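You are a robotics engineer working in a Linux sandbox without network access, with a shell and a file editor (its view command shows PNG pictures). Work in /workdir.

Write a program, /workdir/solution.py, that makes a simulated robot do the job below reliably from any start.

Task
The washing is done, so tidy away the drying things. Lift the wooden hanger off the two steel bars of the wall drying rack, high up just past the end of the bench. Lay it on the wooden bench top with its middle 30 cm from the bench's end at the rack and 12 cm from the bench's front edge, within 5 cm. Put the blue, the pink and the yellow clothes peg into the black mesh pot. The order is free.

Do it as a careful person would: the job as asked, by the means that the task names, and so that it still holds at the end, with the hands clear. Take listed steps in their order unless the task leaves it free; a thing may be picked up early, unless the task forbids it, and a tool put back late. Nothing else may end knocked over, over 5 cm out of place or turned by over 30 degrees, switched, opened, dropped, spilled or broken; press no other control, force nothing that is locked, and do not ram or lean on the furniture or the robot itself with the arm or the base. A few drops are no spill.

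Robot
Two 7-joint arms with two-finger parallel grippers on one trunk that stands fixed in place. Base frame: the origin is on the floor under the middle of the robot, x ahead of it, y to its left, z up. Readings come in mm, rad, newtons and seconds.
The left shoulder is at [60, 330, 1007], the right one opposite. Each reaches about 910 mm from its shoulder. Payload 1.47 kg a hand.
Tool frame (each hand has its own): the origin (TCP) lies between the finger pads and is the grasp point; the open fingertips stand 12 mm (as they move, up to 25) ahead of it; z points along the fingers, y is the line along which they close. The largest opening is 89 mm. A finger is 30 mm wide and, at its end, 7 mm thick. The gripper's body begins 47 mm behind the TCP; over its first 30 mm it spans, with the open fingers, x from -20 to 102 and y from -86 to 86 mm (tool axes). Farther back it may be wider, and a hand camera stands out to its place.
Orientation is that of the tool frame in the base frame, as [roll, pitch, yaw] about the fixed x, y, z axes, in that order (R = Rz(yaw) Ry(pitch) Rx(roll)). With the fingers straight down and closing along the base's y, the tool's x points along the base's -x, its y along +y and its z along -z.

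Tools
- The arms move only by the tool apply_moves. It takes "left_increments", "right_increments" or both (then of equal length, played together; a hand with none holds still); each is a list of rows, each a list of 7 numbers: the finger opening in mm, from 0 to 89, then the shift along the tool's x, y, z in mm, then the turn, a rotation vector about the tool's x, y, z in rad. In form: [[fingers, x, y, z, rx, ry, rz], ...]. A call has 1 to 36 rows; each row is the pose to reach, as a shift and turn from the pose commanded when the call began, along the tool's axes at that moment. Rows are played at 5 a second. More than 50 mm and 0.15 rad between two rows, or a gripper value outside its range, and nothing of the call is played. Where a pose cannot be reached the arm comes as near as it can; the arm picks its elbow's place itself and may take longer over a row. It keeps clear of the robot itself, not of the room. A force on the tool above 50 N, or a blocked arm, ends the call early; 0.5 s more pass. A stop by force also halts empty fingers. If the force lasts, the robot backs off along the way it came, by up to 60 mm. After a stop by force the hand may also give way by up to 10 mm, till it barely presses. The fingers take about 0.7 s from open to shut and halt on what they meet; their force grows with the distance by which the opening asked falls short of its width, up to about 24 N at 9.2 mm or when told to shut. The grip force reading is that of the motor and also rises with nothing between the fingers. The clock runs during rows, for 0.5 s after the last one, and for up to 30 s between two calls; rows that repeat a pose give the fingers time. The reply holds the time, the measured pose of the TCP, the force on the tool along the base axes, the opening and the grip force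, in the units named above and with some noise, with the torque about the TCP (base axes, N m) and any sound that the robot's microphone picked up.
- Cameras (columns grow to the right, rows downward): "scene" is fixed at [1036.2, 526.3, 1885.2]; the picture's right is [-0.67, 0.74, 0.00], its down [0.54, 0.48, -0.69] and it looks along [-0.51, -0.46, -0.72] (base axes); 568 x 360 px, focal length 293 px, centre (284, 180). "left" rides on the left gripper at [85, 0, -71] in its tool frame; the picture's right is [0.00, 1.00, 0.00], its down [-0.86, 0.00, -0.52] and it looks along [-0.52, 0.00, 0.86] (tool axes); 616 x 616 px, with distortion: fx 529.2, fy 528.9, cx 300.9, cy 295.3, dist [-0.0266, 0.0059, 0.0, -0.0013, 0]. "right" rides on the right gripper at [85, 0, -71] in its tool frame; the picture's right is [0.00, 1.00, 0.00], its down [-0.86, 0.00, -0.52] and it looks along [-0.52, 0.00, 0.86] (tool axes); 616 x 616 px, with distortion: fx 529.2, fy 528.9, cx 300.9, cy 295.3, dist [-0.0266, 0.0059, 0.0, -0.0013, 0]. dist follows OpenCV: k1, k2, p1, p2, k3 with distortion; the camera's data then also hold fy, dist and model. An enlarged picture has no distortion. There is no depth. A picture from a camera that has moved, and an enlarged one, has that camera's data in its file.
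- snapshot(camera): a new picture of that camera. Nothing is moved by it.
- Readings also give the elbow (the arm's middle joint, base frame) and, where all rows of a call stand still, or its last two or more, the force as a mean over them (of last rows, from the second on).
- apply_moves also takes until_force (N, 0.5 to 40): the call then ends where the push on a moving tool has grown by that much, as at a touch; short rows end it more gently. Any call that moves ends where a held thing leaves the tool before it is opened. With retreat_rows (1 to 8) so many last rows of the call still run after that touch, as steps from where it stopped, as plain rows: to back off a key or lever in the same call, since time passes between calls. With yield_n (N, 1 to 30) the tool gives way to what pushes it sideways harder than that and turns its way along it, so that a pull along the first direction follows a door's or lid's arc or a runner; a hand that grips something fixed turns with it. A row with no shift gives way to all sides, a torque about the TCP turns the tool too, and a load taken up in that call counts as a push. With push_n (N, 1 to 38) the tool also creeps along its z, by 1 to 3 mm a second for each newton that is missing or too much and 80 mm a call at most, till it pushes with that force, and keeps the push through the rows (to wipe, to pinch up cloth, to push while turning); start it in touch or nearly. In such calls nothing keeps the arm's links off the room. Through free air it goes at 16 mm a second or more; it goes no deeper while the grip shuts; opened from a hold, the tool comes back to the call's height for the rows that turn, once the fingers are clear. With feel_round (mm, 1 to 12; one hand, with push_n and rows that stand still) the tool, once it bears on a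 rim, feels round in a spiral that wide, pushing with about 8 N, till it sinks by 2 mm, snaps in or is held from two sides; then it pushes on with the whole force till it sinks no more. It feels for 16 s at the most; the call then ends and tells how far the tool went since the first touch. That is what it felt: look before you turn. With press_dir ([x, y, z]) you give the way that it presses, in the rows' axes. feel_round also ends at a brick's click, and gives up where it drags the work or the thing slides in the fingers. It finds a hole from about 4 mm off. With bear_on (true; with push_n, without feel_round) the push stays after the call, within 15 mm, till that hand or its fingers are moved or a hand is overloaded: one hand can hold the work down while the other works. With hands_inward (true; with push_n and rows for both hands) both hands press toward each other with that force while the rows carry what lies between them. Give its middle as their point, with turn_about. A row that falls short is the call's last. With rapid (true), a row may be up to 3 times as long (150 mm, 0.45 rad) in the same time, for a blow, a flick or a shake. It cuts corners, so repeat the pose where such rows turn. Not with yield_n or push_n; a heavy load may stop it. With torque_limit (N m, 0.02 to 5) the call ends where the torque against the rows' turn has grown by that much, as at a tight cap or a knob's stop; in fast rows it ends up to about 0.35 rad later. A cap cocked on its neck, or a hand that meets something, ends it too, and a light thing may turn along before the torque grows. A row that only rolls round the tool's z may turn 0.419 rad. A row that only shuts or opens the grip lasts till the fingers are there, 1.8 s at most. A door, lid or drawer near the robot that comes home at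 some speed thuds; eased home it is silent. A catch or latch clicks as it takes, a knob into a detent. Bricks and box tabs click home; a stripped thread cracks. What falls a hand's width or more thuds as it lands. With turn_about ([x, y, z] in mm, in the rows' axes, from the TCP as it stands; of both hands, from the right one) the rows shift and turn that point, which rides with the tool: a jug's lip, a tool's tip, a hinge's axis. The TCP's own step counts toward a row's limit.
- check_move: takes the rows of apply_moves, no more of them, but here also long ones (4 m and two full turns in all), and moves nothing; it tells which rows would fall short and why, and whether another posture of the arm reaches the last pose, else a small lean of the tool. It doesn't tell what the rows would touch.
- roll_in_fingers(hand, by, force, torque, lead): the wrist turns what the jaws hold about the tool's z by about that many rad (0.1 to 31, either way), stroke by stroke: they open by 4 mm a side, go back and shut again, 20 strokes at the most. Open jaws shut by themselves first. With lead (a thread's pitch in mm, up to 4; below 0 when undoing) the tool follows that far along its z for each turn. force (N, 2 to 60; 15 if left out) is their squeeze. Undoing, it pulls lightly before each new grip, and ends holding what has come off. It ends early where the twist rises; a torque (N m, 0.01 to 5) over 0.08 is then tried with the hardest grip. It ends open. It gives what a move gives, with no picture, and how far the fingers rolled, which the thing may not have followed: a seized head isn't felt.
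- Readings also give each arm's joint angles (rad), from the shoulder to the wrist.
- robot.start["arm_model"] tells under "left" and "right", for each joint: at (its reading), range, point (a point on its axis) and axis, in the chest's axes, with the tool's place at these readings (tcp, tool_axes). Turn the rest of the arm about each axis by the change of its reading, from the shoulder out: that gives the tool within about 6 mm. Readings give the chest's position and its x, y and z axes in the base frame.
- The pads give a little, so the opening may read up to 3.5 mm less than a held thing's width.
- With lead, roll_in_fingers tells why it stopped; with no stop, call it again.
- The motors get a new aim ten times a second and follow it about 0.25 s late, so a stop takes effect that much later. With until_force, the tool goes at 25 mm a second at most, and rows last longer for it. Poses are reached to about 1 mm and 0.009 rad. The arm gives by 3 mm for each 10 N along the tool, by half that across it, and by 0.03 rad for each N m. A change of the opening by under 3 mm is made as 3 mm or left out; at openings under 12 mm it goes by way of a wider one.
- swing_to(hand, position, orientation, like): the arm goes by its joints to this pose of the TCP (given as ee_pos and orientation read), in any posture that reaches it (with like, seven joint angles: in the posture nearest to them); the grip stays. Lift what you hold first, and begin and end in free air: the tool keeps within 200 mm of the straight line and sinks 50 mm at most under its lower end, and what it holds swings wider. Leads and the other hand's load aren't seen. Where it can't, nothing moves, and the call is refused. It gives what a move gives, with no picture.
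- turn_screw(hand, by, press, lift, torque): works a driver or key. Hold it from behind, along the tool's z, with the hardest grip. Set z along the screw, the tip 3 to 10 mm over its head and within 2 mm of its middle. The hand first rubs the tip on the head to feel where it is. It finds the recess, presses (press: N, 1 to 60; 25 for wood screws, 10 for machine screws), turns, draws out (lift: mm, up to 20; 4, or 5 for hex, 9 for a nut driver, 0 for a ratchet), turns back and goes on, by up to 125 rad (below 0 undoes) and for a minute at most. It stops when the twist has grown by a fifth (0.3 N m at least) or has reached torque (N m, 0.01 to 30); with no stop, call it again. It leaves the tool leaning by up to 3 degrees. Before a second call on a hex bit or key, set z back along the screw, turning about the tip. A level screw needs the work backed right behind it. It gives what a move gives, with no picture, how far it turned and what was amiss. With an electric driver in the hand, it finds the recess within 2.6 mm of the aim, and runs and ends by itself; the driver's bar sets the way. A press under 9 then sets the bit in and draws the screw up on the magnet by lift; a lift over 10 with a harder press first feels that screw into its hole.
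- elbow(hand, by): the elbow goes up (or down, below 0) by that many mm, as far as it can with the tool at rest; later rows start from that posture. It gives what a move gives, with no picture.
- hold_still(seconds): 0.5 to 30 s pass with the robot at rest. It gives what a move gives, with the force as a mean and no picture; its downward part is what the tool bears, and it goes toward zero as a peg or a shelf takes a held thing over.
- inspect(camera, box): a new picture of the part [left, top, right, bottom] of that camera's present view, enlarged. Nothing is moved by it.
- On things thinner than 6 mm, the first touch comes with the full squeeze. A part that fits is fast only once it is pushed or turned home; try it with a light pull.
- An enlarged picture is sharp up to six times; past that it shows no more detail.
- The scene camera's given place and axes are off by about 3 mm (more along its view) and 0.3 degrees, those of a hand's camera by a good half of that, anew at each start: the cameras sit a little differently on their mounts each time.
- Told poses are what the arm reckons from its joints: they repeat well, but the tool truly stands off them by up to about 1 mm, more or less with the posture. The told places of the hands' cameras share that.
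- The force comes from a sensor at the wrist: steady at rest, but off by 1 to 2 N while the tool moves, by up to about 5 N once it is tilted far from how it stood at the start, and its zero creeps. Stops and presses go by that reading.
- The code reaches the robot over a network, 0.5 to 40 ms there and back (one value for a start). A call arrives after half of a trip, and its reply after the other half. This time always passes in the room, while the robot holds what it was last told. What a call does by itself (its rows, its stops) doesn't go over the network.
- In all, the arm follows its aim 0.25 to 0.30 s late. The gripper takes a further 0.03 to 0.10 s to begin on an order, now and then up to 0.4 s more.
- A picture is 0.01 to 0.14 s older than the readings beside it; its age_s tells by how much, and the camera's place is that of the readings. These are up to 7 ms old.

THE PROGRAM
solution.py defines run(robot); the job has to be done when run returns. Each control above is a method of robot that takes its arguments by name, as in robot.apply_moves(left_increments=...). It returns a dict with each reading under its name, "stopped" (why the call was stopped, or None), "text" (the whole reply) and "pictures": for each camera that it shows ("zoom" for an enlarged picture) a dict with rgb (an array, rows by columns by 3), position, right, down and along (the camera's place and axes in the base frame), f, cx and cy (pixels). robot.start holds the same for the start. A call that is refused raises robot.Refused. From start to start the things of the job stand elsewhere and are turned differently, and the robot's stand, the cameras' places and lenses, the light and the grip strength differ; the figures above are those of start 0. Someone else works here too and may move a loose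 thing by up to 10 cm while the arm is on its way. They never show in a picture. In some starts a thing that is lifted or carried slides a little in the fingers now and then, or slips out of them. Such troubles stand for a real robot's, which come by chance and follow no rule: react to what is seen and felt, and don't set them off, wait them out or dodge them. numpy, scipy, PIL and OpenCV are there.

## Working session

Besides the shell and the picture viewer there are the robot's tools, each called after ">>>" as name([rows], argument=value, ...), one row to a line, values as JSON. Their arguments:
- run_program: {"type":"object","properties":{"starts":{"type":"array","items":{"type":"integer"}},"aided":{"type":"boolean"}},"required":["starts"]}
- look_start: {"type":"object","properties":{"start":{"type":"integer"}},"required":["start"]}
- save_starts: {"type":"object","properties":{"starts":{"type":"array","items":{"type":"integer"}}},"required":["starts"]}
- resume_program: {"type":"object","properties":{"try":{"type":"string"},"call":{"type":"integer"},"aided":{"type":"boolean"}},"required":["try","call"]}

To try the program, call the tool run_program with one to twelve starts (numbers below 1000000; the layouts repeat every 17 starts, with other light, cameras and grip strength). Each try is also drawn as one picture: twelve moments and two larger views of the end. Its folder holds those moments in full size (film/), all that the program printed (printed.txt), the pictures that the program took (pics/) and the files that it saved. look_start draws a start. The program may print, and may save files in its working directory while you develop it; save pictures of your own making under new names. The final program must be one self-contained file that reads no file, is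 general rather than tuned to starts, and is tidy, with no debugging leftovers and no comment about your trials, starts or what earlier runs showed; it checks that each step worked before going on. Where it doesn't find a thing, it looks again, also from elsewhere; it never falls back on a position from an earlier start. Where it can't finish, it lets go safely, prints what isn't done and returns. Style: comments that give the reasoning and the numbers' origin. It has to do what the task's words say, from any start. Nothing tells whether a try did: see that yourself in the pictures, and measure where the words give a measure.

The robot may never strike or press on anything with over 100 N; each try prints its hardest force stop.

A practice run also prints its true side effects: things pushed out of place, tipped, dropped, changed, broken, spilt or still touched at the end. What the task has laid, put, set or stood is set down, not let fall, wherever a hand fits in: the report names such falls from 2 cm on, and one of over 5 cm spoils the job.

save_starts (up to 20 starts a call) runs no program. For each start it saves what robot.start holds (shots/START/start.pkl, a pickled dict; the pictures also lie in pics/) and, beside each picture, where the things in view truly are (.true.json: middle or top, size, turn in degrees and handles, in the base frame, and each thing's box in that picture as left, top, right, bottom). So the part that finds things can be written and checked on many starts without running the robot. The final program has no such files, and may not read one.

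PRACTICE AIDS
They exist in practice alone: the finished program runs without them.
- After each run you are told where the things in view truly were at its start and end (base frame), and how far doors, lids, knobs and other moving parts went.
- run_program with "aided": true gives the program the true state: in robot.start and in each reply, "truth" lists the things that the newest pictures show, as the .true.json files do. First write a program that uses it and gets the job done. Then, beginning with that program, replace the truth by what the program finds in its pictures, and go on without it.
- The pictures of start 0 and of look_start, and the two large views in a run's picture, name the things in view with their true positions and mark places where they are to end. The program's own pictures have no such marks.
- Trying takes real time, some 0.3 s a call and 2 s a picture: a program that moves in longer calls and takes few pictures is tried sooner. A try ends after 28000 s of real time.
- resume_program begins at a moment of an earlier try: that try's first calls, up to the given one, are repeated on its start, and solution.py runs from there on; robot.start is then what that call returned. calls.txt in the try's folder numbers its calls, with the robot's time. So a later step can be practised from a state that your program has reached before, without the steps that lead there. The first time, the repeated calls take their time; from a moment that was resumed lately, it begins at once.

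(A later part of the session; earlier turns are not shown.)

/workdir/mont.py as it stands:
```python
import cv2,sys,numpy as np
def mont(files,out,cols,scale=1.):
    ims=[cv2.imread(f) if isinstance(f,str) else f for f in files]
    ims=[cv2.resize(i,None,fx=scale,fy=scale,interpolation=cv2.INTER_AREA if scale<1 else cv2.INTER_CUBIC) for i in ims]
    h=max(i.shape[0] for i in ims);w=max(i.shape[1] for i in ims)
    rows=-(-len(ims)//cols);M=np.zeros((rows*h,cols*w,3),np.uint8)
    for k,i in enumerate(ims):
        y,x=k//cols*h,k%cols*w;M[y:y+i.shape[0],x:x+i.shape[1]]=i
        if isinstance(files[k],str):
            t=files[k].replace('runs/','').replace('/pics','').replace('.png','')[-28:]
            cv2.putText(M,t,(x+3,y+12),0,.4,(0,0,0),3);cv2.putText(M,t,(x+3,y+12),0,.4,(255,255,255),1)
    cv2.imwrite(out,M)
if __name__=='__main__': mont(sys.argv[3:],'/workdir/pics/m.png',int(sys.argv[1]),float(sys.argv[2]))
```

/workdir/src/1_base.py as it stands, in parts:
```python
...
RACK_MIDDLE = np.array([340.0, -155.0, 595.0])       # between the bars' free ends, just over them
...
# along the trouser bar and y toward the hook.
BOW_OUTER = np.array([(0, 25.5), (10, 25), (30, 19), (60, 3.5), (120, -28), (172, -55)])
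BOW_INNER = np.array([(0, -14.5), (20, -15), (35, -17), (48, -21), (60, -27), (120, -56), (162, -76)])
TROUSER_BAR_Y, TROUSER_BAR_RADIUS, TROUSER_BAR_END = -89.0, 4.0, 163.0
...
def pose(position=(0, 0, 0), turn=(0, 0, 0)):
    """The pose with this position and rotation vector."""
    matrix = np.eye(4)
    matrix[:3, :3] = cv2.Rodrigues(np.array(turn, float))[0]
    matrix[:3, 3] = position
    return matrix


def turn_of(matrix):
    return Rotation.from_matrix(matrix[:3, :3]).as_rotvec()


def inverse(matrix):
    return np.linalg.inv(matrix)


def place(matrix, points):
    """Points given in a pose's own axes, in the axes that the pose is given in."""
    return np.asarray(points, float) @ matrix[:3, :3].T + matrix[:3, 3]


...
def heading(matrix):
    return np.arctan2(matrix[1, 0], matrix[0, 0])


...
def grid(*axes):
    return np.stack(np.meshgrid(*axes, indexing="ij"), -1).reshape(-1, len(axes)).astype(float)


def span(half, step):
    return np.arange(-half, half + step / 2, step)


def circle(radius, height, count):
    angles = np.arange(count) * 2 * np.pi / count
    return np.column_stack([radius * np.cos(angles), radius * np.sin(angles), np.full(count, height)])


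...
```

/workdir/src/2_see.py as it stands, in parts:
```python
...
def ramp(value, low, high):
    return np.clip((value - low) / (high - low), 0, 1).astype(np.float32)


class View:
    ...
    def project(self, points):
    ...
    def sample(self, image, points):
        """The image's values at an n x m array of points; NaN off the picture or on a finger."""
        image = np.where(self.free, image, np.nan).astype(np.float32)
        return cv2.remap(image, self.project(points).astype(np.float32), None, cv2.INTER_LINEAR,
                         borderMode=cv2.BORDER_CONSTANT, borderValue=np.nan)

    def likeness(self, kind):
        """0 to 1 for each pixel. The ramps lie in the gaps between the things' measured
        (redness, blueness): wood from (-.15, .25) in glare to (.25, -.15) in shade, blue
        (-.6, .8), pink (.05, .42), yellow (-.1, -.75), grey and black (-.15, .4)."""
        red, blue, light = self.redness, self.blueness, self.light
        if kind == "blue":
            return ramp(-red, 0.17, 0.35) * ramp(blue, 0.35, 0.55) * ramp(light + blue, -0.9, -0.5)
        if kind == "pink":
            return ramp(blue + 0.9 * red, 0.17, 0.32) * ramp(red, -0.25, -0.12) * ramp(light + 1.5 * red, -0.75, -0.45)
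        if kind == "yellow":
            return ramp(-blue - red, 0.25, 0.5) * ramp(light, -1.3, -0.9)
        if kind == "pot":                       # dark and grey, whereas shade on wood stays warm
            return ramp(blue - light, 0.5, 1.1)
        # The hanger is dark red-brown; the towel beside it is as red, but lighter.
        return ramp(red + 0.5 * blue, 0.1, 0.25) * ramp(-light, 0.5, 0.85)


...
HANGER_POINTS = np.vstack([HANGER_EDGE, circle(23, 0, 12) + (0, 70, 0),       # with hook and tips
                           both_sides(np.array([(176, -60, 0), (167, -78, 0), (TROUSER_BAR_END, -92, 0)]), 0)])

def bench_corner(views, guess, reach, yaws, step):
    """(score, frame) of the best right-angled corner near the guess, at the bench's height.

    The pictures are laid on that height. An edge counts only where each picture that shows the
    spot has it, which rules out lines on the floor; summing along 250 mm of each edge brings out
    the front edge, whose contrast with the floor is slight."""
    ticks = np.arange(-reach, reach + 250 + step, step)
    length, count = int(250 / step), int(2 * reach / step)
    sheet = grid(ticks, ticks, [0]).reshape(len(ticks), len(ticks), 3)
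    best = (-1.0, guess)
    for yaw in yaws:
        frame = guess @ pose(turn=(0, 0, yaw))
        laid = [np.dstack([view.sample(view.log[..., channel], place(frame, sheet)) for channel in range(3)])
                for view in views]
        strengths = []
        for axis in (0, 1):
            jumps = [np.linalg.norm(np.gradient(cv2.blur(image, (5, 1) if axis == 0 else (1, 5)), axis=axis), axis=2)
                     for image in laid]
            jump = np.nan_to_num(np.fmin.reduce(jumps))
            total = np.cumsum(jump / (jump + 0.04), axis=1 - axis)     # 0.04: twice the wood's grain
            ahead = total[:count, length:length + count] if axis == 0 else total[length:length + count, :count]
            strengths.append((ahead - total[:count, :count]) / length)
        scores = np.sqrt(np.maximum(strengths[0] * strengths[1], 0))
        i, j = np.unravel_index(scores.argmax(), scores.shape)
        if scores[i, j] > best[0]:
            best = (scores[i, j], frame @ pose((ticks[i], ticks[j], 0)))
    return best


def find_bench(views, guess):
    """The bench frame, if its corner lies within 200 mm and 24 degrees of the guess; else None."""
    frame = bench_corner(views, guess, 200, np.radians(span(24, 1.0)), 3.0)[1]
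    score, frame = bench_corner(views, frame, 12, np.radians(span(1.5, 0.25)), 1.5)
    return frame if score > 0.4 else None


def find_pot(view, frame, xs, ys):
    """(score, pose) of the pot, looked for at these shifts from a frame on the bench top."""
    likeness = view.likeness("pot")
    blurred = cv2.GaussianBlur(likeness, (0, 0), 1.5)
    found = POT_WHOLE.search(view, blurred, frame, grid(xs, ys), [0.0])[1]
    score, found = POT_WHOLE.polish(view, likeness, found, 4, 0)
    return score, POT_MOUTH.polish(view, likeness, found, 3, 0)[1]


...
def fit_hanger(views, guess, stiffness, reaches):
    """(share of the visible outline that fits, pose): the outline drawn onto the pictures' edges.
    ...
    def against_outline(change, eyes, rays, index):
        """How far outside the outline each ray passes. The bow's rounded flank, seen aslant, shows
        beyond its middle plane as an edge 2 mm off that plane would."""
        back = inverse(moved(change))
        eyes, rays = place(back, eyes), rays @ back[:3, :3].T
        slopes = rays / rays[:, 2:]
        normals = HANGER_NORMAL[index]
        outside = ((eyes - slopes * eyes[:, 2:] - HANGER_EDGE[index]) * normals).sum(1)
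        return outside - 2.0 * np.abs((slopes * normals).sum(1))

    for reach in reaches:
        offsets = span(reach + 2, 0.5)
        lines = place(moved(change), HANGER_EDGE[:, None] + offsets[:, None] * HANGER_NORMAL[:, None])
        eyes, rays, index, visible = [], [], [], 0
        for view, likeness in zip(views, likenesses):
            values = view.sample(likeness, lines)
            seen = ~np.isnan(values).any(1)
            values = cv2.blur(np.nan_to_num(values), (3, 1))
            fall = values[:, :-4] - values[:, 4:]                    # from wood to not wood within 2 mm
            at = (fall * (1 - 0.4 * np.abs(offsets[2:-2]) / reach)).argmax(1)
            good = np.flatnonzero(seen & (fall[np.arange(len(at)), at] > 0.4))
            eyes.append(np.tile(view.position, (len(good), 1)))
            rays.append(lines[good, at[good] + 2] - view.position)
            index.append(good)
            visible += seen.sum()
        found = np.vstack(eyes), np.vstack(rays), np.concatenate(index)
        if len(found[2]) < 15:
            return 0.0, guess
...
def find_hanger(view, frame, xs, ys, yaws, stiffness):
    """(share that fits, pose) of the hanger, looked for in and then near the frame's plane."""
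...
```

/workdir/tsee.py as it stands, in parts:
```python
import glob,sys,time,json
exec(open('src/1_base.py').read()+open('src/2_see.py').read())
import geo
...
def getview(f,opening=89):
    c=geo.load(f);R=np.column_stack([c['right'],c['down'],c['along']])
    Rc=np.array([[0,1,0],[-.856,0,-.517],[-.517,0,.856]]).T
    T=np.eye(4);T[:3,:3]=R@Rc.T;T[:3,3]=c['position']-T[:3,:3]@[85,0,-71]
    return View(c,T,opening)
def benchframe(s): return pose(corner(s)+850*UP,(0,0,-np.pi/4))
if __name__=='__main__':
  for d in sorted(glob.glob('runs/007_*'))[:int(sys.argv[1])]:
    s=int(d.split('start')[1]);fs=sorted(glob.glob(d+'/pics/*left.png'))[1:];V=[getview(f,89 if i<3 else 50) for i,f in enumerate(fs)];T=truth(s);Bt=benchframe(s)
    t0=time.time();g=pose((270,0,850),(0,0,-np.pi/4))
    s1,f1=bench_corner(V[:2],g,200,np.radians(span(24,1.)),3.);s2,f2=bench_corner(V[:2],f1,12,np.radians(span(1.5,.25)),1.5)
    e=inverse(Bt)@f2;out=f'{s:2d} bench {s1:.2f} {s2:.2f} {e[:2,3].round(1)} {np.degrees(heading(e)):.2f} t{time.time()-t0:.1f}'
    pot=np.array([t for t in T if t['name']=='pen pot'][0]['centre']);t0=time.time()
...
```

View /workdir/pics/m.png

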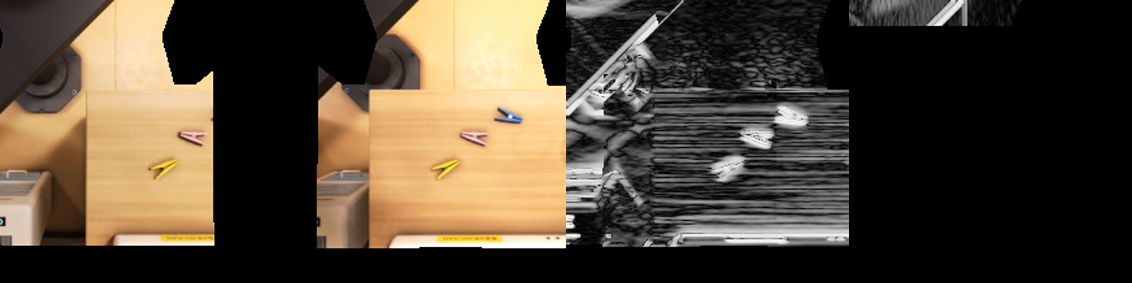

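```bash
cd /workdir && sed -i 's/cv2.blur(image, (5, 1) if axis == 0 else (1, 5))/cv2.GaussianBlur(image, (7, 1) if axis == 0 else (1, 7), 2)/' src/2_see.py && cat > tb.py <<'E'
from tsee import *
for d in sorted(glob.glob('runs/007_*')):
    s=int(d.split('start')[1]);fs=sorted(glob.glob(d+'/pics/*left.png'))[1:];V=[getview(f) for f in fs[:3]];Bt=benchframe(s)
    t0=time.time();g=pose((270,0,850),(0,0,-np.pi/4))
    s1,f1=bench_corner(V[:2],g,200,np.radians(span(24,1.)),3.);s2,f2=bench_corner(V[:2],f1,12,np.radians(span(1.5,.25)),1.5)
    e=inverse(Bt)@f2;print(f'{s:2d} bench {s1:.2f} {s2:.2f} {e[:2,3].round(1)} {np.degrees(heading(e)):.2f} t{time.time()-t0:.1f}')
E
python3 tb.py
```

```text
 1 bench 0.66 0.58 [117.4   0.5] -1.00 t1.0
10 bench 0.60 0.47 [  59.5 -170.2] 23.00 t1.0
12 bench 0.64 0.60 [4.8 1.6] -0.25 t1.0
16 bench 0.60 0.46 [  13.3 -139.2] 21.25 t1.0
 2 bench 0.64 0.55 [84.2  1.7] -0.25 t1.0
 3 bench 0.61 0.48 [  58.5 -170.9] 24.50 t1.0
 4 bench 0.61 0.48 [  63.1 -177.3] 25.50 t1.0
 5 bench 0.68 0.57 [49.  4.] -0.25 t1.0
 6 bench 0.66 0.58 [119.5   5.4] -0.50 t1.1
 7 bench 0.66 0.63 [1.9 3.9] 0.25 t1.1
 8 bench 0.60 0.47 [  57.2 -171.7] 23.75 t1.1
 9 bench 0.64 0.61 [ 4.  -0.6] 0.25 t1.1
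```

```bash
cd /workdir && python3 mont.py 4 0.45 shots/{0,1,6,16}/pics/000_left.png shots/{0,1,6,16}/pics/000_right.png
```

```text
(no output)
```

View /workdir/pics/m.png

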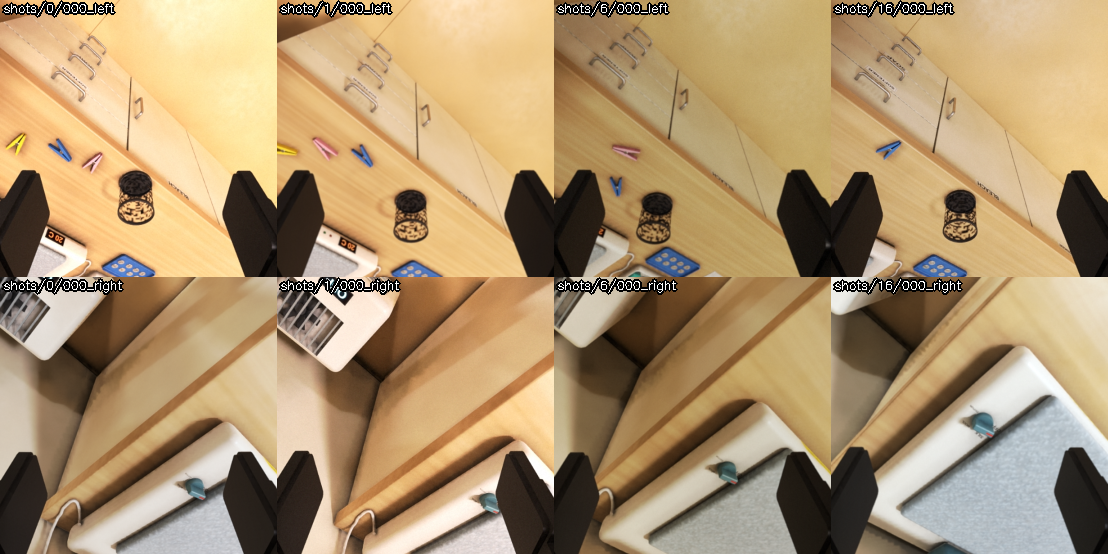

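```bash
cd /workdir && python3 - <<'E'
import re
s=open('src/2_see.py').read()
a=s.index('def bench_corner');b=s.index('def find_pot')
new='''def bench_corner(views, guess, reach, yaws, step):
    """(score, frame) of the best right-angled corner near the guess, at the bench's height.

    The pictures are laid on that height. An edge has to show in each picture that covers the spot,
    which rules out lines at other heights, and strongly in one, which rules out the wood's grain.
    It has to run for 250 mm from the corner, and not on past it."""
    before, length, count = (int(round(size / step)) for size in (60, 250, 2 * reach))
    ticks = (np.arange(before + count + length + 1) - before) * step - reach
    sheet = grid(ticks, ticks, [0]).reshape(len(ticks), len(ticks), 3)
    best = (-1.0, guess)
    for yaw in yaws:
        frame = guess @ pose(turn=(0, 0, yaw))
        laid = np.array([view.sample(view.log, place(frame, sheet)) for view in views])
        strengths = []
        for images in (laid, laid.swapaxes(1, 2)):                 # the front edge, then the end
            smooth = np.array([cv2.GaussianBlur(image, (7, 1), 2) for image in images])
            jumps = np.linalg.norm(np.gradient(smooth, axis=1), axis=3)
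            least, most = np.nan_to_num(np.fmin.reduce(jumps)), np.nan_to_num(np.fmax.reduce(jumps))
            # In logarithmic units the grain jumps by about 0.02 and the top's shaded flank by 0.15.
            total = np.cumsum(np.sqrt(least / (least + 0.04) * most / (most + 0.15)), axis=1)[before:before + count]
            start, corner, end = (total[:, at:at + count] for at in (0, before, before + length))
            strengths.append(np.maximum((end - corner) / length - 0.5 * (corner - start) / before, 0))
        scores = np.sqrt(strengths[0] * strengths[1].T)
        i, j = np.unravel_index(scores.argmax(), scores.shape)
        if scores[i, j] > best[0]:
            best = (scores[i, j], frame @ pose((ticks[before + i], ticks[before + j], 0)))
    return best


def find_bench(views, guess):
    """The bench frame, if its corner lies within 200 mm and 24 degrees of the guess; else None."""
    frame = bench_corner(views, guess, 200, np.radians(span(24, 1.0)), 3.0)[1]
    score, frame = bench_corner(views, frame, 12, np.radians(span(1.5, 0.25)), 1.5)
    return frame if score > 0.4 else None


'''
s=s[:a]+new+s[b:]
s=s.replace('''        image = np.where(self.free, image, np.nan).astype(np.float32)
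        return cv2.remap(image, self.project(points).astype(np.float32), None, cv2.INTER_LINEAR,
                         borderMode=cv2.BORDER_CONSTANT, borderValue=np.nan)''','''        image = image.astype(np.float32)
        image[~self.free] = np.nan
        return cv2.remap(image, self.project(points).astype(np.float32), None, cv2.INTER_LINEAR,
                         borderMode=cv2.BORDER_CONSTANT, borderValue=(np.nan,) * 3)''')
open('src/2_see.py','w').write(s)
E
cat > tb.py <<'E'
from tsee import *
for d in sorted(glob.glob('runs/007_*')):
    s=int(d.split('start')[1]);fs=sorted(glob.glob(d+'/pics/*left.png'));V=[getview(f) for f in [d+'/pics/000_right.png']+fs[:3]];Bt=benchframe(s)
    t0=time.time();g=pose((270,0,850),(0,0,-np.pi/4));out=f'{s:2d}'
    for W in (V,V[1:],V[2:]):
        s1,f1=bench_corner(W,g,200,np.radians(span(24,1.)),3.);s2,f2=bench_corner(W,f1,12,np.radians(span(1.5,.25)),1.5)
        e=inverse(Bt)@f2;out+=f' | {s1:.2f} {s2:.2f} {e[:2,3].round(1)} {np.degrees(heading(e)):.2f}'
    print(out,f't{time.time()-t0:.1f}')
E
python3 tb.py
```

```text
 1 | 0.48 0.33 [  25.6 -199.3] -24.25 | 0.48 0.33 [  25.6 -199.3] -24.25 | 0.48 0.33 [  25.6 -199.3] -24.25 t4.6
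10 | 0.41 0.28 [  -2.9 -143.8] -2.50 | 0.41 0.28 [  -2.9 -143.8] -2.50 | 0.41 0.28 [  -2.9 -143.8] -2.50 t4.2
12 | 0.41 0.36 [135.3   1.2] 0.25 | 0.41 0.28 [  -3.2 -140.7] -2.75 | 0.41 0.28 [  -3.2 -140.7] -2.75 t4.1
16 | 0.41 0.27 [   2.7 -116.5] -1.00 | 0.41 0.27 [   2.7 -116.5] -1.00 | 0.41 0.27 [   2.7 -116.5] -1.00 t3.8
 2 | 0.42 0.33 [ -20.2 -190.7] -6.75 | 0.42 0.33 [ -20.2 -190.7] -6.75 | 0.42 0.33 [ -20.2 -190.7] -6.75 t3.8
 3 | 0.41 0.31 [ -12.6 -164.2] -4.75 | 0.41 0.31 [ -12.6 -164.2] -4.75 | 0.41 0.31 [ -12.6 -164.2] -4.75 t4.0
 4 | 0.41 0.32 [ -20.  -189.2] -6.50 | 0.41 0.32 [ -20.  -189.2] -6.50 | 0.41 0.32 [ -20.  -189.2] -6.50 t3.9
 5 | 0.49 0.35 [  26.8 -199.9] -23.00 | 0.49 0.35 [  26.8 -199.9] -23.00 | 0.49 0.35 [  26.8 -199.9] -23.00 t3.7
 6 | 0.49 0.47 [7.9 2.5] 0.25 | 0.49 0.47 [7.9 2.5] 0.25 | 0.50 0.46 [7.9 2.5] 0.25 t3.7
 7 | 0.48 0.48 [1.  3.9] 0.00 | 0.48 0.48 [1.  3.9] 0.00 | 0.47 0.48 [4.1 0.9] 1.00 t3.7
 8 | 0.40 0.30 [ -14.6 -165.6] -5.25 | 0.40 0.30 [ -14.6 -165.6] -5.25 | 0.40 0.30 [ -14.6 -165.6] -5.25 t4.0
 9 | 0.47 0.47 [ 4.9 -2. ] 0.75 | 0.49 0.49 [ 5.  -3.5] 0.75 | 0.49 0.49 [ 5.  -3.5] 0.75 t3.7
```

```bash
cd /workdir && cat > dbg.py <<'E'
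from tsee import *
from mont import mont
ims=[]
for s in (12,3,1):
    d=f'runs/007_start{s}';fs=sorted(glob.glob(d+'/pics/*left.png'));V=[getview(f) for f in [d+'/pics/000_right.png']+fs[:3]]
    B=benchframe(s);step=2.
    ticks=np.arange(-120,330,step);sheet=grid(ticks,ticks,[0]).reshape(len(ticks),len(ticks),3)
    laid=np.array([v.sample(v.log,place(B,sheet)) for v in V])
    ims+=[np.nan_to_num(np.exp(l)-8).clip(0,255).astype('u1')[...,::-1] for l in laid]
    for k,images in enumerate((laid,laid.swapaxes(1,2))):
        smooth = np.array([cv2.GaussianBlur(image, (7, 1), 2) for image in images])
        jumps = np.linalg.norm(np.gradient(smooth, axis=1), axis=3)
        least, most = np.nan_to_num(np.fmin.reduce(jumps)), np.nan_to_num(np.fmax.reduce(jumps))
        j=np.sqrt(least / (least + 0.04) * most / (most + 0.15));j=j.T if k else j
        ims.append(np.dstack([(j*255).astype('u1')]*3))
mont(ims,'pics/m.png',6,1)
E
python3 dbg.py
```

```text
(no output)
```

View /workdir/pics/m.png

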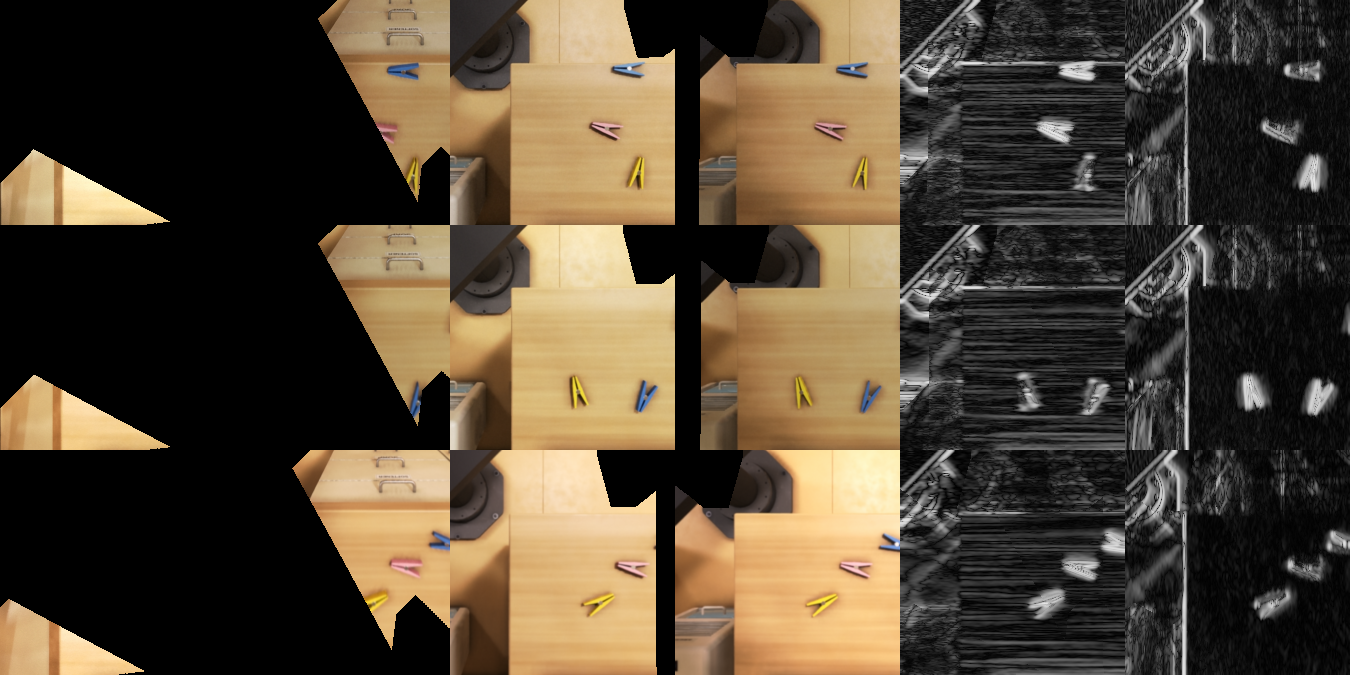

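```bash
cd /workdir && python3 - <<'E'
s=open('src/2_see.py').read()
a=s.index('def bench_corner');b=s.index('def find_pot')
new='''def bench_corner(views, guess, reach, yaws, step):
    """(score, frame) of the best right-angled corner near the guess, at the bench's height.

    The pictures are laid on that height. An edge has to show in each picture that covers the spot,
    which rules out most lines at other heights. It has to begin at the corner, which rules out the
    wood's grain, and the square between the two edges has to be plain wood."""
    near, far, count = (int(round(size / step)) for size in (60, 250, 2 * reach))
    ticks = (np.arange(near + count + far + 1) - near) * step - reach
    sheet = grid(ticks, ticks, [0]).reshape(len(ticks), len(ticks), 3)
    corners = slice(near, near + count)
    best = (-1.0, guess)
    for yaw in yaws:
        frame = guess @ pose(turn=(0, 0, yaw))
        laid = np.array([view.sample(view.log, place(frame, sheet)) for view in views])
        strengths = []
        for images in (laid, laid.swapaxes(1, 2)):                 # the front edge, then the end
            smooth = np.array([cv2.GaussianBlur(image, (7, 1), 2) for image in images])
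            jumps = np.linalg.norm(np.gradient(smooth, axis=1), axis=3)
            least = np.nan_to_num(np.fmin.reduce(jumps))
            total = np.cumsum(least / (least + 0.04), axis=1)[corners]         # 0.04: twice the grain's jump
            before, corner, after, end = (total[:, at:at + count] for at in (0, near, 2 * near, near + far))
            strengths.append(np.maximum((end - corner) / far + 0.5 * (after - 2 * corner + before) / near, 0))
        plain = np.fmax.reduce(jumps).T < 0.04                     # along the grain, nothing changes
        plain = cv2.blur(plain.astype(np.float32), (far, far), anchor=(0, 0))[corners, corners]
        scores = np.sqrt(strengths[0] * strengths[1].T) * ramp(plain, 0.4, 0.7)
        i, j = np.unravel_index(scores.argmax(), scores.shape)
        if scores[i, j] > best[0]:
            best = (scores[i, j], frame @ pose((ticks[near + i], ticks[near + j], 0)))
    return best


def find_bench(views, guess):
    """The bench frame, if its corner lies within 200 mm and 24 degrees of the guess; else None."""
    frame = bench_corner(views, guess, 200, np.radians(span(24, 1.0)), 3.0)[1]
    score, frame = bench_corner(views, frame, 12, np.radians(span(1.5, 0.25)), 1.5)
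    return frame if score > 0.4 else None


'''
s=s[:a]+new+s[b:]
open('src/2_see.py','w').write(s)
E
cat > tb.py <<'E'
from tsee import *
for d in sorted(glob.glob('runs/007_*')):
    s=int(d.split('start')[1]);fs=sorted(glob.glob(d+'/pics/*left.png'));V=[getview(f) for f in fs[1:4]];Bt=benchframe(s)
    t0=time.time();g=pose((270,0,850),(0,0,-np.pi/4));out=f'{s:2d}'
    for W in (V,V[:2],V[:1],V[2:]):
        s1,f1=bench_corner(W,g,200,np.radians(span(24,1.)),3.);s2,f2=bench_corner(W,f1,12,np.radians(span(1.5,.25)),1.5)
        e=inverse(Bt)@f2;out+=f' | {s1:.2f} {s2:.2f} {e[:2,3].round(0)} {np.degrees(heading(e)):.2f}'
    print(out,f't{time.time()-t0:.1f}')
E
python3 tb.py
```

```text
 1 | 0.81 0.72 [117.  -1.] -0.75 | 0.83 0.74 [117.  -1.] -0.75 | 0.82 0.63 [  45. -211.] 8.50 | 0.67 0.56 [126. 187.] 18.75 t3.2
10 | 0.83 0.60 [  41. -157.] 11.25 | 0.83 0.60 [  41. -157.] 11.25 | 0.86 0.65 [  41. -157.] 11.25 | 0.80 0.71 [  7. 166.] 1.50 t3.0
12 | 0.81 0.59 [  43. -161.] 12.00 | 0.81 0.59 [  43. -161.] 12.00 | 0.85 0.66 [  58. -169.] 24.00 | 0.70 0.59 [ 50. 172.] 23.25 t2.9
16 | 0.82 0.66 [-48. -62.] -25.00 | 0.82 0.66 [-48. -62.] -25.00 | 0.86 0.70 [-48. -62.] -25.00 | 0.72 0.55 [-30. 216.] 3.50 t3.0
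 2 | 0.81 0.61 [  47. -163.] 13.25 | 0.81 0.61 [  47. -163.] 13.25 | 0.85 0.66 [  47. -163.] 13.25 | 0.75 0.60 [ 72. 166.] 8.75 t2.9
 3 | 0.77 0.58 [ -13. -102.] -7.25 | 0.77 0.58 [ -13. -102.] -7.25 | 0.86 0.66 [  41. -150.] 13.25 | 0.55 0.43 [  8. 166.] 4.00 t3.0
 4 | 0.81 0.61 [  41. -155.] 12.25 | 0.81 0.61 [  41. -155.] 12.25 | 0.86 0.66 [  41. -155.] 12.25 | 0.61 0.44 [ 86. 192.] 2.25 t3.0
 5 | 0.79 0.71 [117.   5.] -0.75 | 0.81 0.73 [117.   5.] -0.50 | 0.85 0.64 [  43. -208.] 11.00 | 0.71 0.56 [ -9. 149.] -8.50 t3.0
 6 | 0.85 0.62 [  47. -108.] 12.25 | 0.85 0.62 [  47. -108.] 12.25 | 0.97 0.95 [6. 3.] -0.00 | 0.53 0.38 [147. 232.] -1.25 t2.8
 7 | 0.84 0.64 [  44. -113.] 12.50 | 0.84 0.64 [  44. -113.] 12.50 | 0.94 0.97 [ 4. -1.] 1.00 | 0.64 0.66 [166. 262.] 5.75 t3.3
 8 | 0.82 0.61 [  41. -155.] 13.50 | 0.82 0.61 [  41. -155.] 13.50 | 0.87 0.67 [   2. -119.] -17.50 | 0.80 0.69 [ 57. 200.] -0.50 t3.3
 9 | 0.87 0.64 [  40. -113.] 11.00 | 0.87 0.64 [  40. -113.] 11.00 | 0.97 0.98 [ 5. -2.] -0.25 | 0.53 0.41 [  8. 213.] 6.75 t3.0
```

```bash
cd /workdir && python3 - <<'E'
s=open('src/2_see.py').read()
a=s.index('def bench_corner');b=s.index('def find_bench')
new='''def bench_corner(views, guess, reach, yaws, step):
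    """(score, frame) of the best right-angled corner near the guess, at the bench's height.

    The pictures are laid on that height. The top is plain in all of them: beige, and unchanging
    along its grain. An edge has plain wood on its inner side; it shows in each picture, unlike lines
    at other heights, and strongly in one, against something dark below, unlike the grain."""
    inward, length, count = (int(round(size / step)) for size in (9, 250, 2 * reach))
    ticks = np.arange(count + length + inward) * step - reach
    sheet = grid(ticks, ticks, [0]).reshape(len(ticks), len(ticks), 3)
    best = (-1.0, guess)
    for yaw in yaws:
        frame = guess @ pose(turn=(0, 0, yaw))
        laid = [view.sample(np.dstack([view.light, view.redness, view.blueness]), place(frame, sheet)) for view in views]
        jumps = [[np.linalg.norm(np.gradient(cv2.GaussianBlur(image, size, 2), axis=axis), axis=2) for image in laid]
                 for axis, size in enumerate(((7, 1), (1, 7)))]
        plain = (np.fmax.reduce(jumps[1]) < 0.03) & (np.fmin.reduce(laid)[..., 0] > -0.9)
        scores = cv2.blur(plain.astype(np.float32), (length, length), anchor=(0, 0))[:count, :count] ** 2
        for axis, size in enumerate(((length, 1), (1, length))):
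            least, most = (np.nan_to_num(pick.reduce(jumps[axis])) for pick in (np.fmin, np.fmax))
            edge = np.sqrt(least / (least + 0.01) * most / (most + 0.1))       # the grain jumps by about 0.01
            scores *= np.sqrt(np.abs(cv2.blur(edge * np.roll(plain, -inward, axis), size, anchor=(0, 0))[:count, :count]))
        i, j = np.unravel_index(scores.argmax(), scores.shape)
        if scores[i, j] > best[0]:
            best = (scores[i, j], frame @ pose((ticks[i], ticks[j], 0)))
    return best


'''
s=s[:a]+new+s[b:]
open('src/2_see.py','w').write(s)
E
python3 tb.py
```

```text
 1 | 0.59 0.59 [ 4. -0.] -0.50 | 0.54 0.53 [4. 1.] -1.00 | 0.47 0.46 [3. 1.] -1.25 | 0.25 0.22 [  4. 124.] -1.25 t3.2
10 | 0.62 0.62 [6. 0.] 0.00 | 0.58 0.58 [5. 2.] -0.75 | 0.52 0.50 [80.  0.] -0.50 | 0.36 0.33 [  3. 177.] -1.25 t2.6
12 | 0.51 0.53 [5. 2.] -0.25 | 0.50 0.53 [5. 2.] -0.25 | 0.46 0.43 [83.  2.] -0.50 | 0.25 0.21 [ 71. 192.] 0.00 t2.7
16 | 0.51 0.51 [6. 4.] -0.25 | 0.50 0.50 [6. 4.] -0.25 | 0.45 0.48 [4. 1.] 0.25 | 0.31 0.30 [  6. 234.] 0.25 t2.7
 2 | 0.57 0.56 [5. 2.] -0.50 | 0.54 0.53 [6. 2.] -0.50 | 0.48 0.46 [ 6. -1.] -0.50 | 0.32 0.29 [  6. 194.] -0.75 t2.7
 3 | 0.58 0.58 [5. 3.] -0.25 | 0.55 0.55 [5. 3.] -0.25 | 0.49 0.49 [2. 5.] -1.00 | 0.26 0.25 [  5. 170.] -0.50 t2.7
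 4 | 0.69 0.67 [ 5. -1.] 0.25 | 0.64 0.63 [ 5. -1.] 0.25 | 0.54 0.54 [3. 2.] -0.75 | 0.30 0.28 [  6. 173.] -0.25 t2.7
 5 | 0.54 0.58 [4. 6.] -0.75 | 0.53 0.48 [49.  4.] -0.25 | 0.53 0.48 [41.  6.] -1.50 | 0.29 0.28 [  7. 114.] 0.00 t2.6
 6 | 0.63 0.63 [7. 4.] 0.00 | 0.61 0.61 [7. 4.] 0.00 | 0.56 0.56 [8. 1.] 0.50 | 0.28 0.28 [  7. 223.] -0.75 t2.8
 7 | 0.62 0.64 [1. 4.] 0.00 | 0.61 0.63 [1. 4.] 0.00 | 0.55 0.57 [2. 1.] 0.50 | 0.30 0.29 [  1. 229.] -0.75 t3.0
 8 | 0.59 0.63 [2. 0.] -0.50 | 0.56 0.59 [2. 0.] -0.75 | 0.51 0.53 [3. 0.] -0.75 | 0.30 0.27 [  3. 177.] 0.00 t2.9
 9 | 0.68 0.69 [ 4. -2.] 0.25 | 0.66 0.67 [ 4. -2.] 0.25 | 0.61 0.61 [ 5. -2.] -0.25 | 0.28 0.26 [  4. 216.] -0.50 t2.7
```

```bash
cd /workdir && cat > th.py <<'E'
from tsee import *
from mont import mont
def draw(v,pts,col=(0,255,0),im=None):
    im=v.camera['rgb'][...,::-1].copy() if im is None else im
    for u,w in v.project(pts): cv2.circle(im,(int(u*8),int(w*8)),10,col,-1,cv2.LINE_AA,3)
    return im
if __name__=='__main__':
  B=benchframe(0);Ht=pose((397,-345,1444))@pose(turn=(0,0,-np.pi/4))@pose(turn=(np.radians(-9.7),0,0))
  ims=[];V=[]
  for n in (10,13,15,17,19):
    v=getview(f'runs/004_start0/pics/{n:03d}_right.png');t0=time.time();V.append(v)
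    sh,H=find_hanger(v,B@pose(RACK_MIDDLE),span(100,8),span(120,8),np.arange(0,360,10),np.array([.02,.02,.05,.1,.1,.02]))
    e=inverse(Ht)@H;print(n,round(sh,2),e[:3,3].round(1),np.degrees(turn_of(e)).round(1),round(time.time()-t0,1))
    ims.append(draw(v,place(H,HANGER_POINTS)))
  sh,H=fit_hanger(V[:4],H,np.array([.02]*6),(8,4,3));e=inverse(Ht)@H;print(round(sh,2),e[:3,3].round(1),np.degrees(turn_of(e)).round(1))
  ims.append(np.dstack([(V[0].likeness('hanger')*255).astype('u1')]*3))
  mont(ims,'pics/m.png',3,.7)
E
python3 th.py
```

```text
10 0.92 [ 5.1  1.4 -2. ] [-7.7  4.7 -0.5] 0.2
13 0.95 [ 5.   0.7 -2.4] [-7.8  5.1 -0.3] 0.2
15 0.97 [ 4.4  0.7 -1.7] [-8.2  6.1 -0.1] 0.2
17 1.0 [-3.7 -0.2 -1.1] [12.7  5.5  1.8] 0.2
19 0.97 [ 2.5  1.7 -4.2] [-0.7  3.5  1. ] 0.2
0.91 [ 3.   0.5 -1.6] [-6.3  4.  -0.3]
```

View /workdir/pics/m.png

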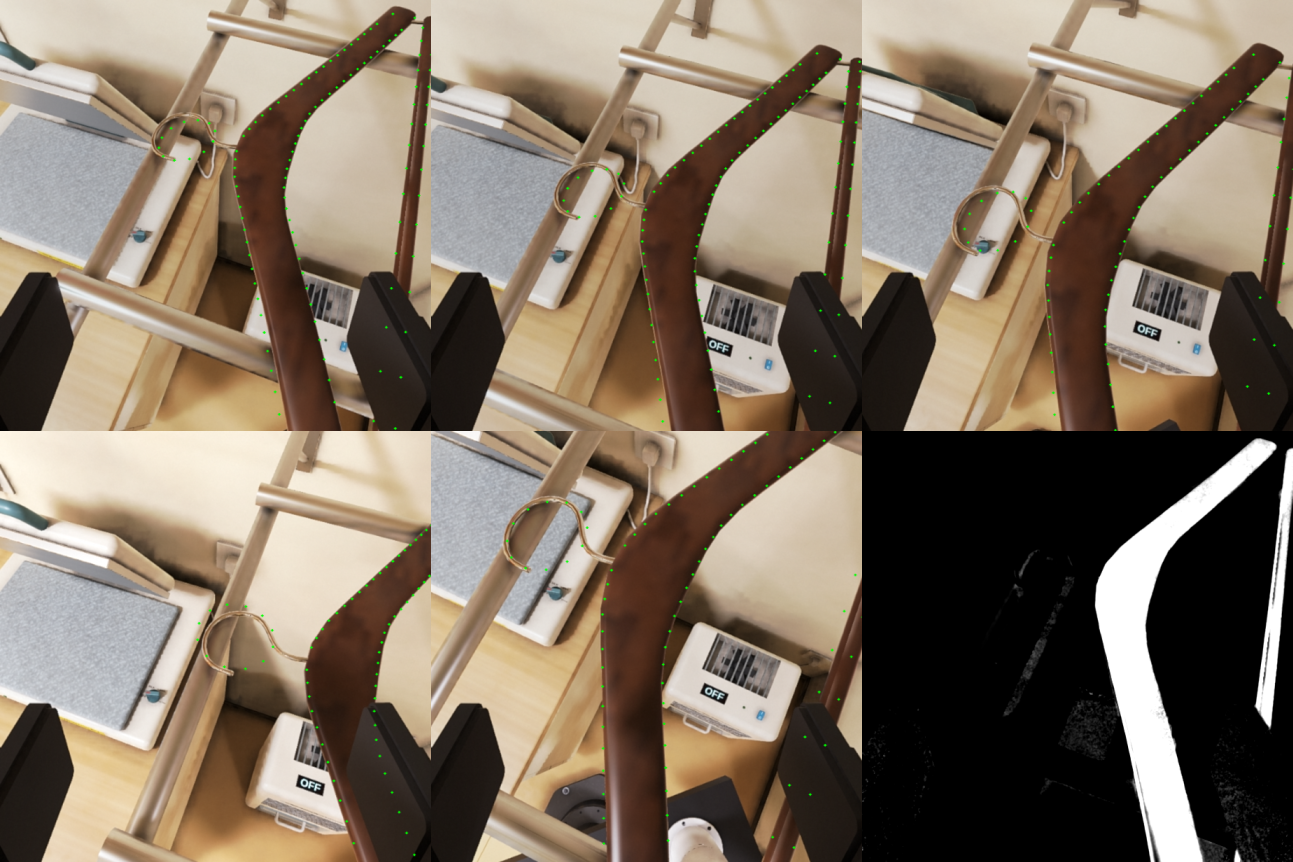

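```bash
cd /workdir && ls runs/005_start0/pics | tail -22 | tr '\n' ' '; cat > dbg.py <<'E'
from th import *
Ht=pose((397,-345,1444))@pose(turn=(0,0,-np.pi/4))@pose(turn=(np.radians(-9.7),0,0))
xs=np.arange(-190,190,.5);ys=np.arange(100,-100,-.5)
P=np.dstack([*np.meshgrid(xs,ys),np.zeros((len(ys),len(xs)))])
ims=[]
for n in (10,13,17,19):
    v=getview(f'runs/004_start0/pics/{n:03d}_right.png')
    im=np.nan_to_num(v.sample(v.camera['rgb'],place(Ht,P))).astype('u1')[...,::-1].copy()
    for x,y,_ in HANGER_POINTS: cv2.circle(im,(int((x+190)*2),int((100-y)*2)),1,(0,255,0),-1)
    print(place(inverse(Ht),v.position).round())
    ims.append(im)
mont(ims,'pics/m.png',2,1)
E
python3 dbg.py
```

```text
060_zoom.json 060_zoom.png 064_left.json 064_left.png 075_right.json 075_right.png 079_right.json 079_right.png 080_zoom.json 080_zoom.png 082_right.json 082_right.png 083_zoom.json 083_zoom.png 086_scene.json 086_scene.png 089_right.json 089_right.png 092_zoom.json 092_zoom.png 096_right.json 096_right.png [-162.  -48.  200.]
[-113.  -46.  201.]
[-111.   14.  200.]
[-71. -50. 161.]
```

View /workdir/pics/m.png

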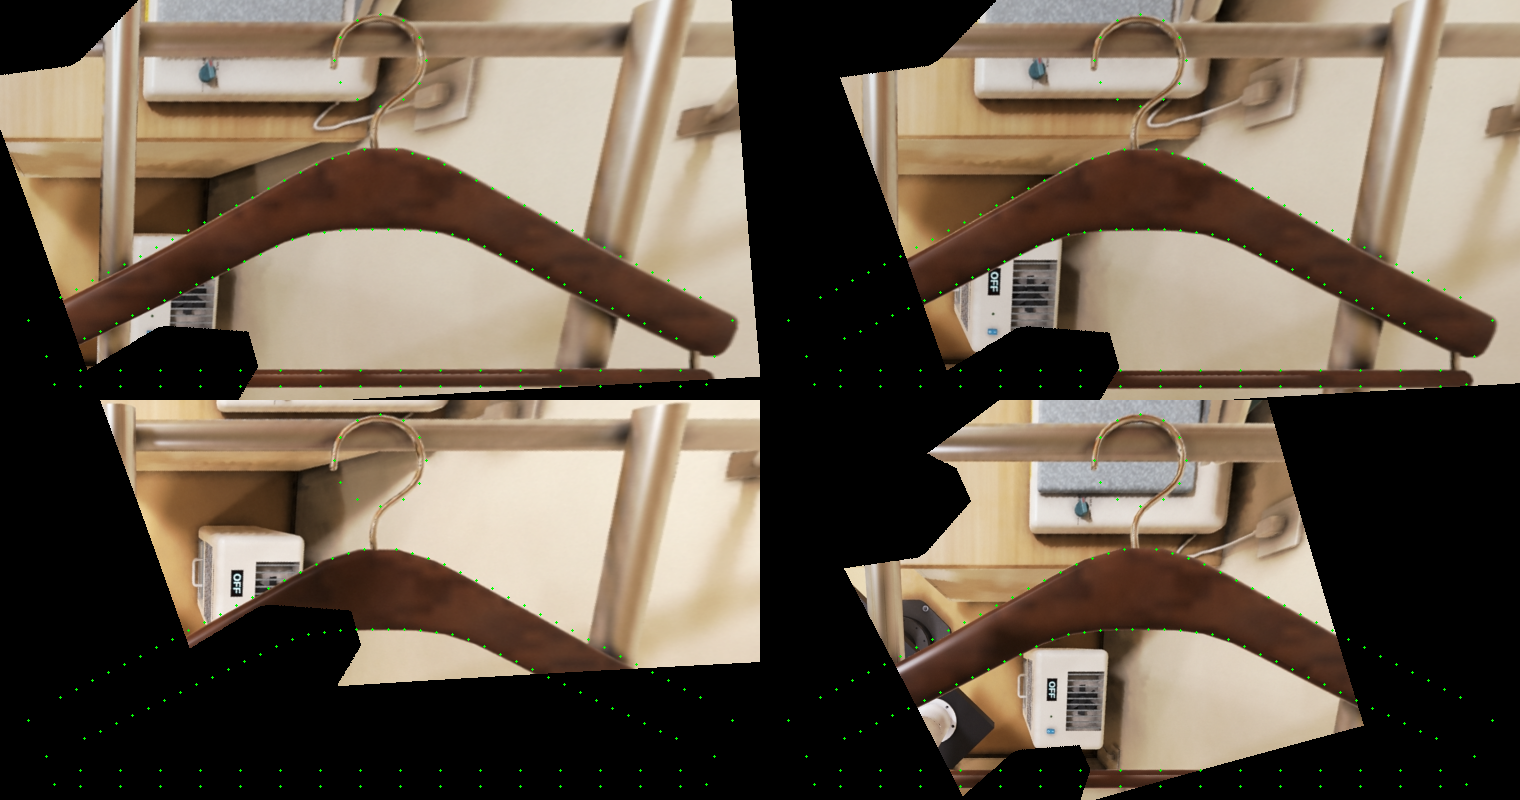

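```bash
cd /workdir && grep -n "hanger\|array" runs/005_start0/printed.txt | cut -c1-330 | tail -4; grep -A12 -- "----" runs/006_start0/printed.txt | grep -E "H \[|----" ; cat > cal.py <<'E'
from th import *
Ht=pose((397,-345,1444))@pose(turn=(0,0,-np.pi/4))@pose(turn=(np.radians(-9.7),0,0))
sets=[([getview(f'runs/004_start0/pics/{n:03d}_right.png') for n in (10,13,15,17,19)]+[getview('runs/005_start0/pics/075_right.png',56)],Ht)]
v=getview('runs/005_start0/pics/096_right.png',50)
sh,H=find_hanger(v,benchframe(0)@pose((120,300,5.5)),span(100,8),span(100,8),np.arange(0,360,10),np.array([.02,.02,20,20,20,.02]));print(sh,H[:3,3])
sets.append(([v],H))
obs=[]
for k,(V,H) in enumerate(sets):
  for v in V:
    L=cv2.morphologyEx(v.likeness('hanger'),cv2.MORPH_CLOSE,np.ones((5,5),'u1'));off=span(7,.25)
    lines=place(H,HANGER_EDGE[:,None]+off[:,None]*HANGER_NORMAL[:,None]);val=v.sample(L,lines);seen=~np.isnan(val).any(1);val=np.nan_to_num(val)
    fall=cv2.blur(val[:,:-8]-val[:,8:],(7,1));at=fall.argmax(1);good=np.flatnonzero(seen&(fall.max(1)>.5))
    obs+=[(k,i,*v.position,*(lines[i,at[i]+4]-v.position)) for i in good]
obs=np.array(obs);K=obs[:,0].astype(int);I=obs[:,1].astype(int);print(len(obs))
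kn=np.array([0,15,30,45,60,90,120,165.]);part=np.r_[[0]*40,[1]*38,[2]*16,[3]*16];assert len(part)==len(HANGER_EDGE)
def res(p,full=False):
    out=np.zeros(len(obs));S=np.zeros(len(obs))
    for k,(V,H) in enumerate(sets):
        c=p[6*k:6*k+6];b=inverse(H@pose(c[:3],np.radians(c[3:])));m=K==k;i=I[m]
        e=place(b,obs[m,2:5]);r=obs[m,5:]@b[:3,:3].T;sl=r/r[:,2:];n=HANGER_NORMAL[i]
        o=((e-sl*e[:,2:]-HANGER_EDGE[i])*n).sum(1);s=(sl*n).sum(1);S[m]=s
        x=np.abs(HANGER_EDGE[i,0]);pp=part[i]
        d=np.where(pp==0,np.interp(x,kn,p[12:20]),np.where(pp==1,np.interp(x,kn,p[20:28]),np.where(pp==2,p[28],p[29])))
        out[m]=o-d-np.where(pp<2,p[30]*np.abs(s),4*(np.hypot(1,s)-1))
    if full: return out,S
    return np.r_[out,p[:6]*[.5,.5,.5,.5,.5,.5],p[6:12]*[.01,.01,3,3,3,.01],p[12:30]*.1]
r=least_squares(res,np.r_[np.zeros(30),3],loss='soft_l1',f_scale=.5);p=r.x
np.set_printoptions(precision=1,suppress=True,linewidth=150)
print(p[:6],p[6:12]);print('outer',p[12:20]);print('inner',p[20:28]);print(p[28:]);o,S=res(p,True);print('rms',o.std(),np.median(abs(o)))
for pp in (0,1):
  print([ (round(a,1),round(float(np.median(o[m])),1),int(m.sum())) for a in np.arange(-1.2,1.3,.2).tolist() for m in [(abs(S-a)<.1)&(part[I]==pp)] if m.sum()>2])
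E
python3 cal.py
```

```text
87:[{'name': 'wooden hanger', 'centre': [396.0, -345.0, 1444.0], 'size': [351.0, 186.0, 11.0], 'yaw': -45.0, 'tilt': 10, 'foot_top_z': [1423.0, 1465.0]}]
94:[{'name': 'wooden hanger', 'centre': [396.0, -345.0, 1444.0], 'size': [351.0, 186.0, 11.0], 'yaw': -45.0, 'tilt': 10, 'foot_top_z': [1423.0, 1465.0]}] [562.44931419 116.6726189  855.5       ]
---- -45 -4.5 25 47 20
   H [399.0, -348.0, 1444.0] -43.0 9 [1422.0, 1465.0]
   H [395.0, -354.0, 1444.0] -43.0 9 [1423.0, 1465.0]
---- -45 -4.5 25 47 15
   H [396.0, -354.0, 1463.0] -45.0 9 [1426.0, 1499.0]
   H [396.0, -354.0, 1463.0] -45.0 9 [1426.0, 1499.0]
---- -60 -11.5 27 47 15
   H [397.0, -353.0, 1468.0] -45.0 9 [1448.0, 1488.0]
   H [397.0, -353.0, 1468.0] -45.0 9 [1448.0, 1488.0]
---- -60 -11.5 27 47 10
   H [397.0, -351.0, 1468.0] -45.0 9 [1448.0, 1489.0]
   H [397.0, -351.0, 1468.0] -45.0 9 [1447.0, 1489.0]
---- -45 -4.5 25 47 12
   H [399.0, -352.0, 1466.0] -45.0 8 [1441.0, 1491.0]
   H [398.0, -352.0, 1466.0] -45.0 8 [1441.0, 1491.0]
---- -45 -4.5 25 47 9.5
   H [398.0, -351.0, 1469.0] -45.0 9 [1449.0, 1489.0]
   H [398.0, -351.0, 1469.0] -45.0 9 [1448.0, 1489.0]
0.0 [560.32799385 263.0437226  855.5       ]
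374
[-0.9 -0.1  0.5  0.4 -0.2  0. ] [-0.  0.  0. -0. -0.  0.]
outer [-0.  -0.  -0.5 -0.7 -1.3 -2.1 -2.8 -2.5]
inner [-0.4 -0.5 -0.4  0.1 -0.1  0.9  1.2  0.8]
[-0.2  0.2  0.5]
rms 0.38767897629795217 0.16378804062469365
[(-0.8, 0.1, 17), (-0.6, -0.2, 32), (-0.4, -0.1, 53), (-0.2, 0.1, 42), (-0.0, 0.0, 32), (0.2, 0.1, 6)]
[(-0.2, -0.1, 16), (-0.0, 0.1, 49), (0.2, -0.0, 46), (0.4, 0.1, 39), (0.6, -0.1, 13)]
```

```bash
cd /workdir && python3 - <<'E'
s=open('src/1_base.py').read()
s=s.replace("[(0, 25.5), (10, 25), (30, 19), (60, 3.5), (120, -28), (172, -55)]","[(0, 25.5), (10, 25), (30, 18.4), (45, 10.4), (60, 2), (120, -31), (172, -58)]")
s=s.replace("[(0, -14.5), (20, -15), (35, -17), (48, -21), (60, -27), (120, -56), (162, -76)]","[(0, -14), (20, -14.5), (35, -17), (48, -21), (60, -27), (120, -57.4), (162, -77)]")
open('src/1_base.py','w').write(s)
s=open('src/2_see.py').read()
s=s.replace('''        """How far outside the outline each ray passes. The bow's rounded flank, seen aslant, shows
        beyond its middle plane as an edge 2 mm off that plane would."""''','''        """How far outside the outline each ray passes, with the flank rounded to a 3 mm radius."""''')
s=s.replace("return outside - 2.0 * np.abs((slopes * normals).sum(1))","return outside - 3.0 * (np.hypot(1, (slopes * normals).sum(1)) - 1)")
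s=s.replace('''        return ramp(red + 0.5 * blue, 0.1, 0.25) * ramp(-light, 0.5, 0.85)
''','''        wood = ramp(red + 0.5 * blue, 0.1, 0.25) * ramp(-light, 0.5, 0.85)
        return cv2.morphologyEx(wood, cv2.MORPH_CLOSE, np.ones((5, 5), np.uint8))     # fills streaks of gloss
''')
s=s.replace('''            values = cv2.blur(np.nan_to_num(values), (3, 1))
            fall = values[:, :-4] - values[:, 4:]                    # from wood to not wood within 2 mm
''','''            values = np.nan_to_num(values)
            fall = cv2.blur(values[:, :-4] - values[:, 4:], (3, 1))  # from wood to not wood within 2 mm
''')
open('src/2_see.py','w').write(s)
E
python3 th.py
```

```text
10 1.0 [-0.3  0.6 -0. ] [-1.9  1.1 -0. ] 0.1
13 1.0 [-0.6 -0.3  0.2] [-1.1  0.7  0.1] 0.1
15 1.0 [-0.4 -0.   0.7] [-0.6  0.9  0.2] 0.1
17 1.0 [-3.8 -0.2  0.5] [6.7 0.7 1.4] 0.1
19 1.0 [-0.4 -0.2  0.8] [0.3 0.5 0. ] 0.1
1.0 [-0.4  0.1  0. ] [-1.1  0.5 -0. ]
```

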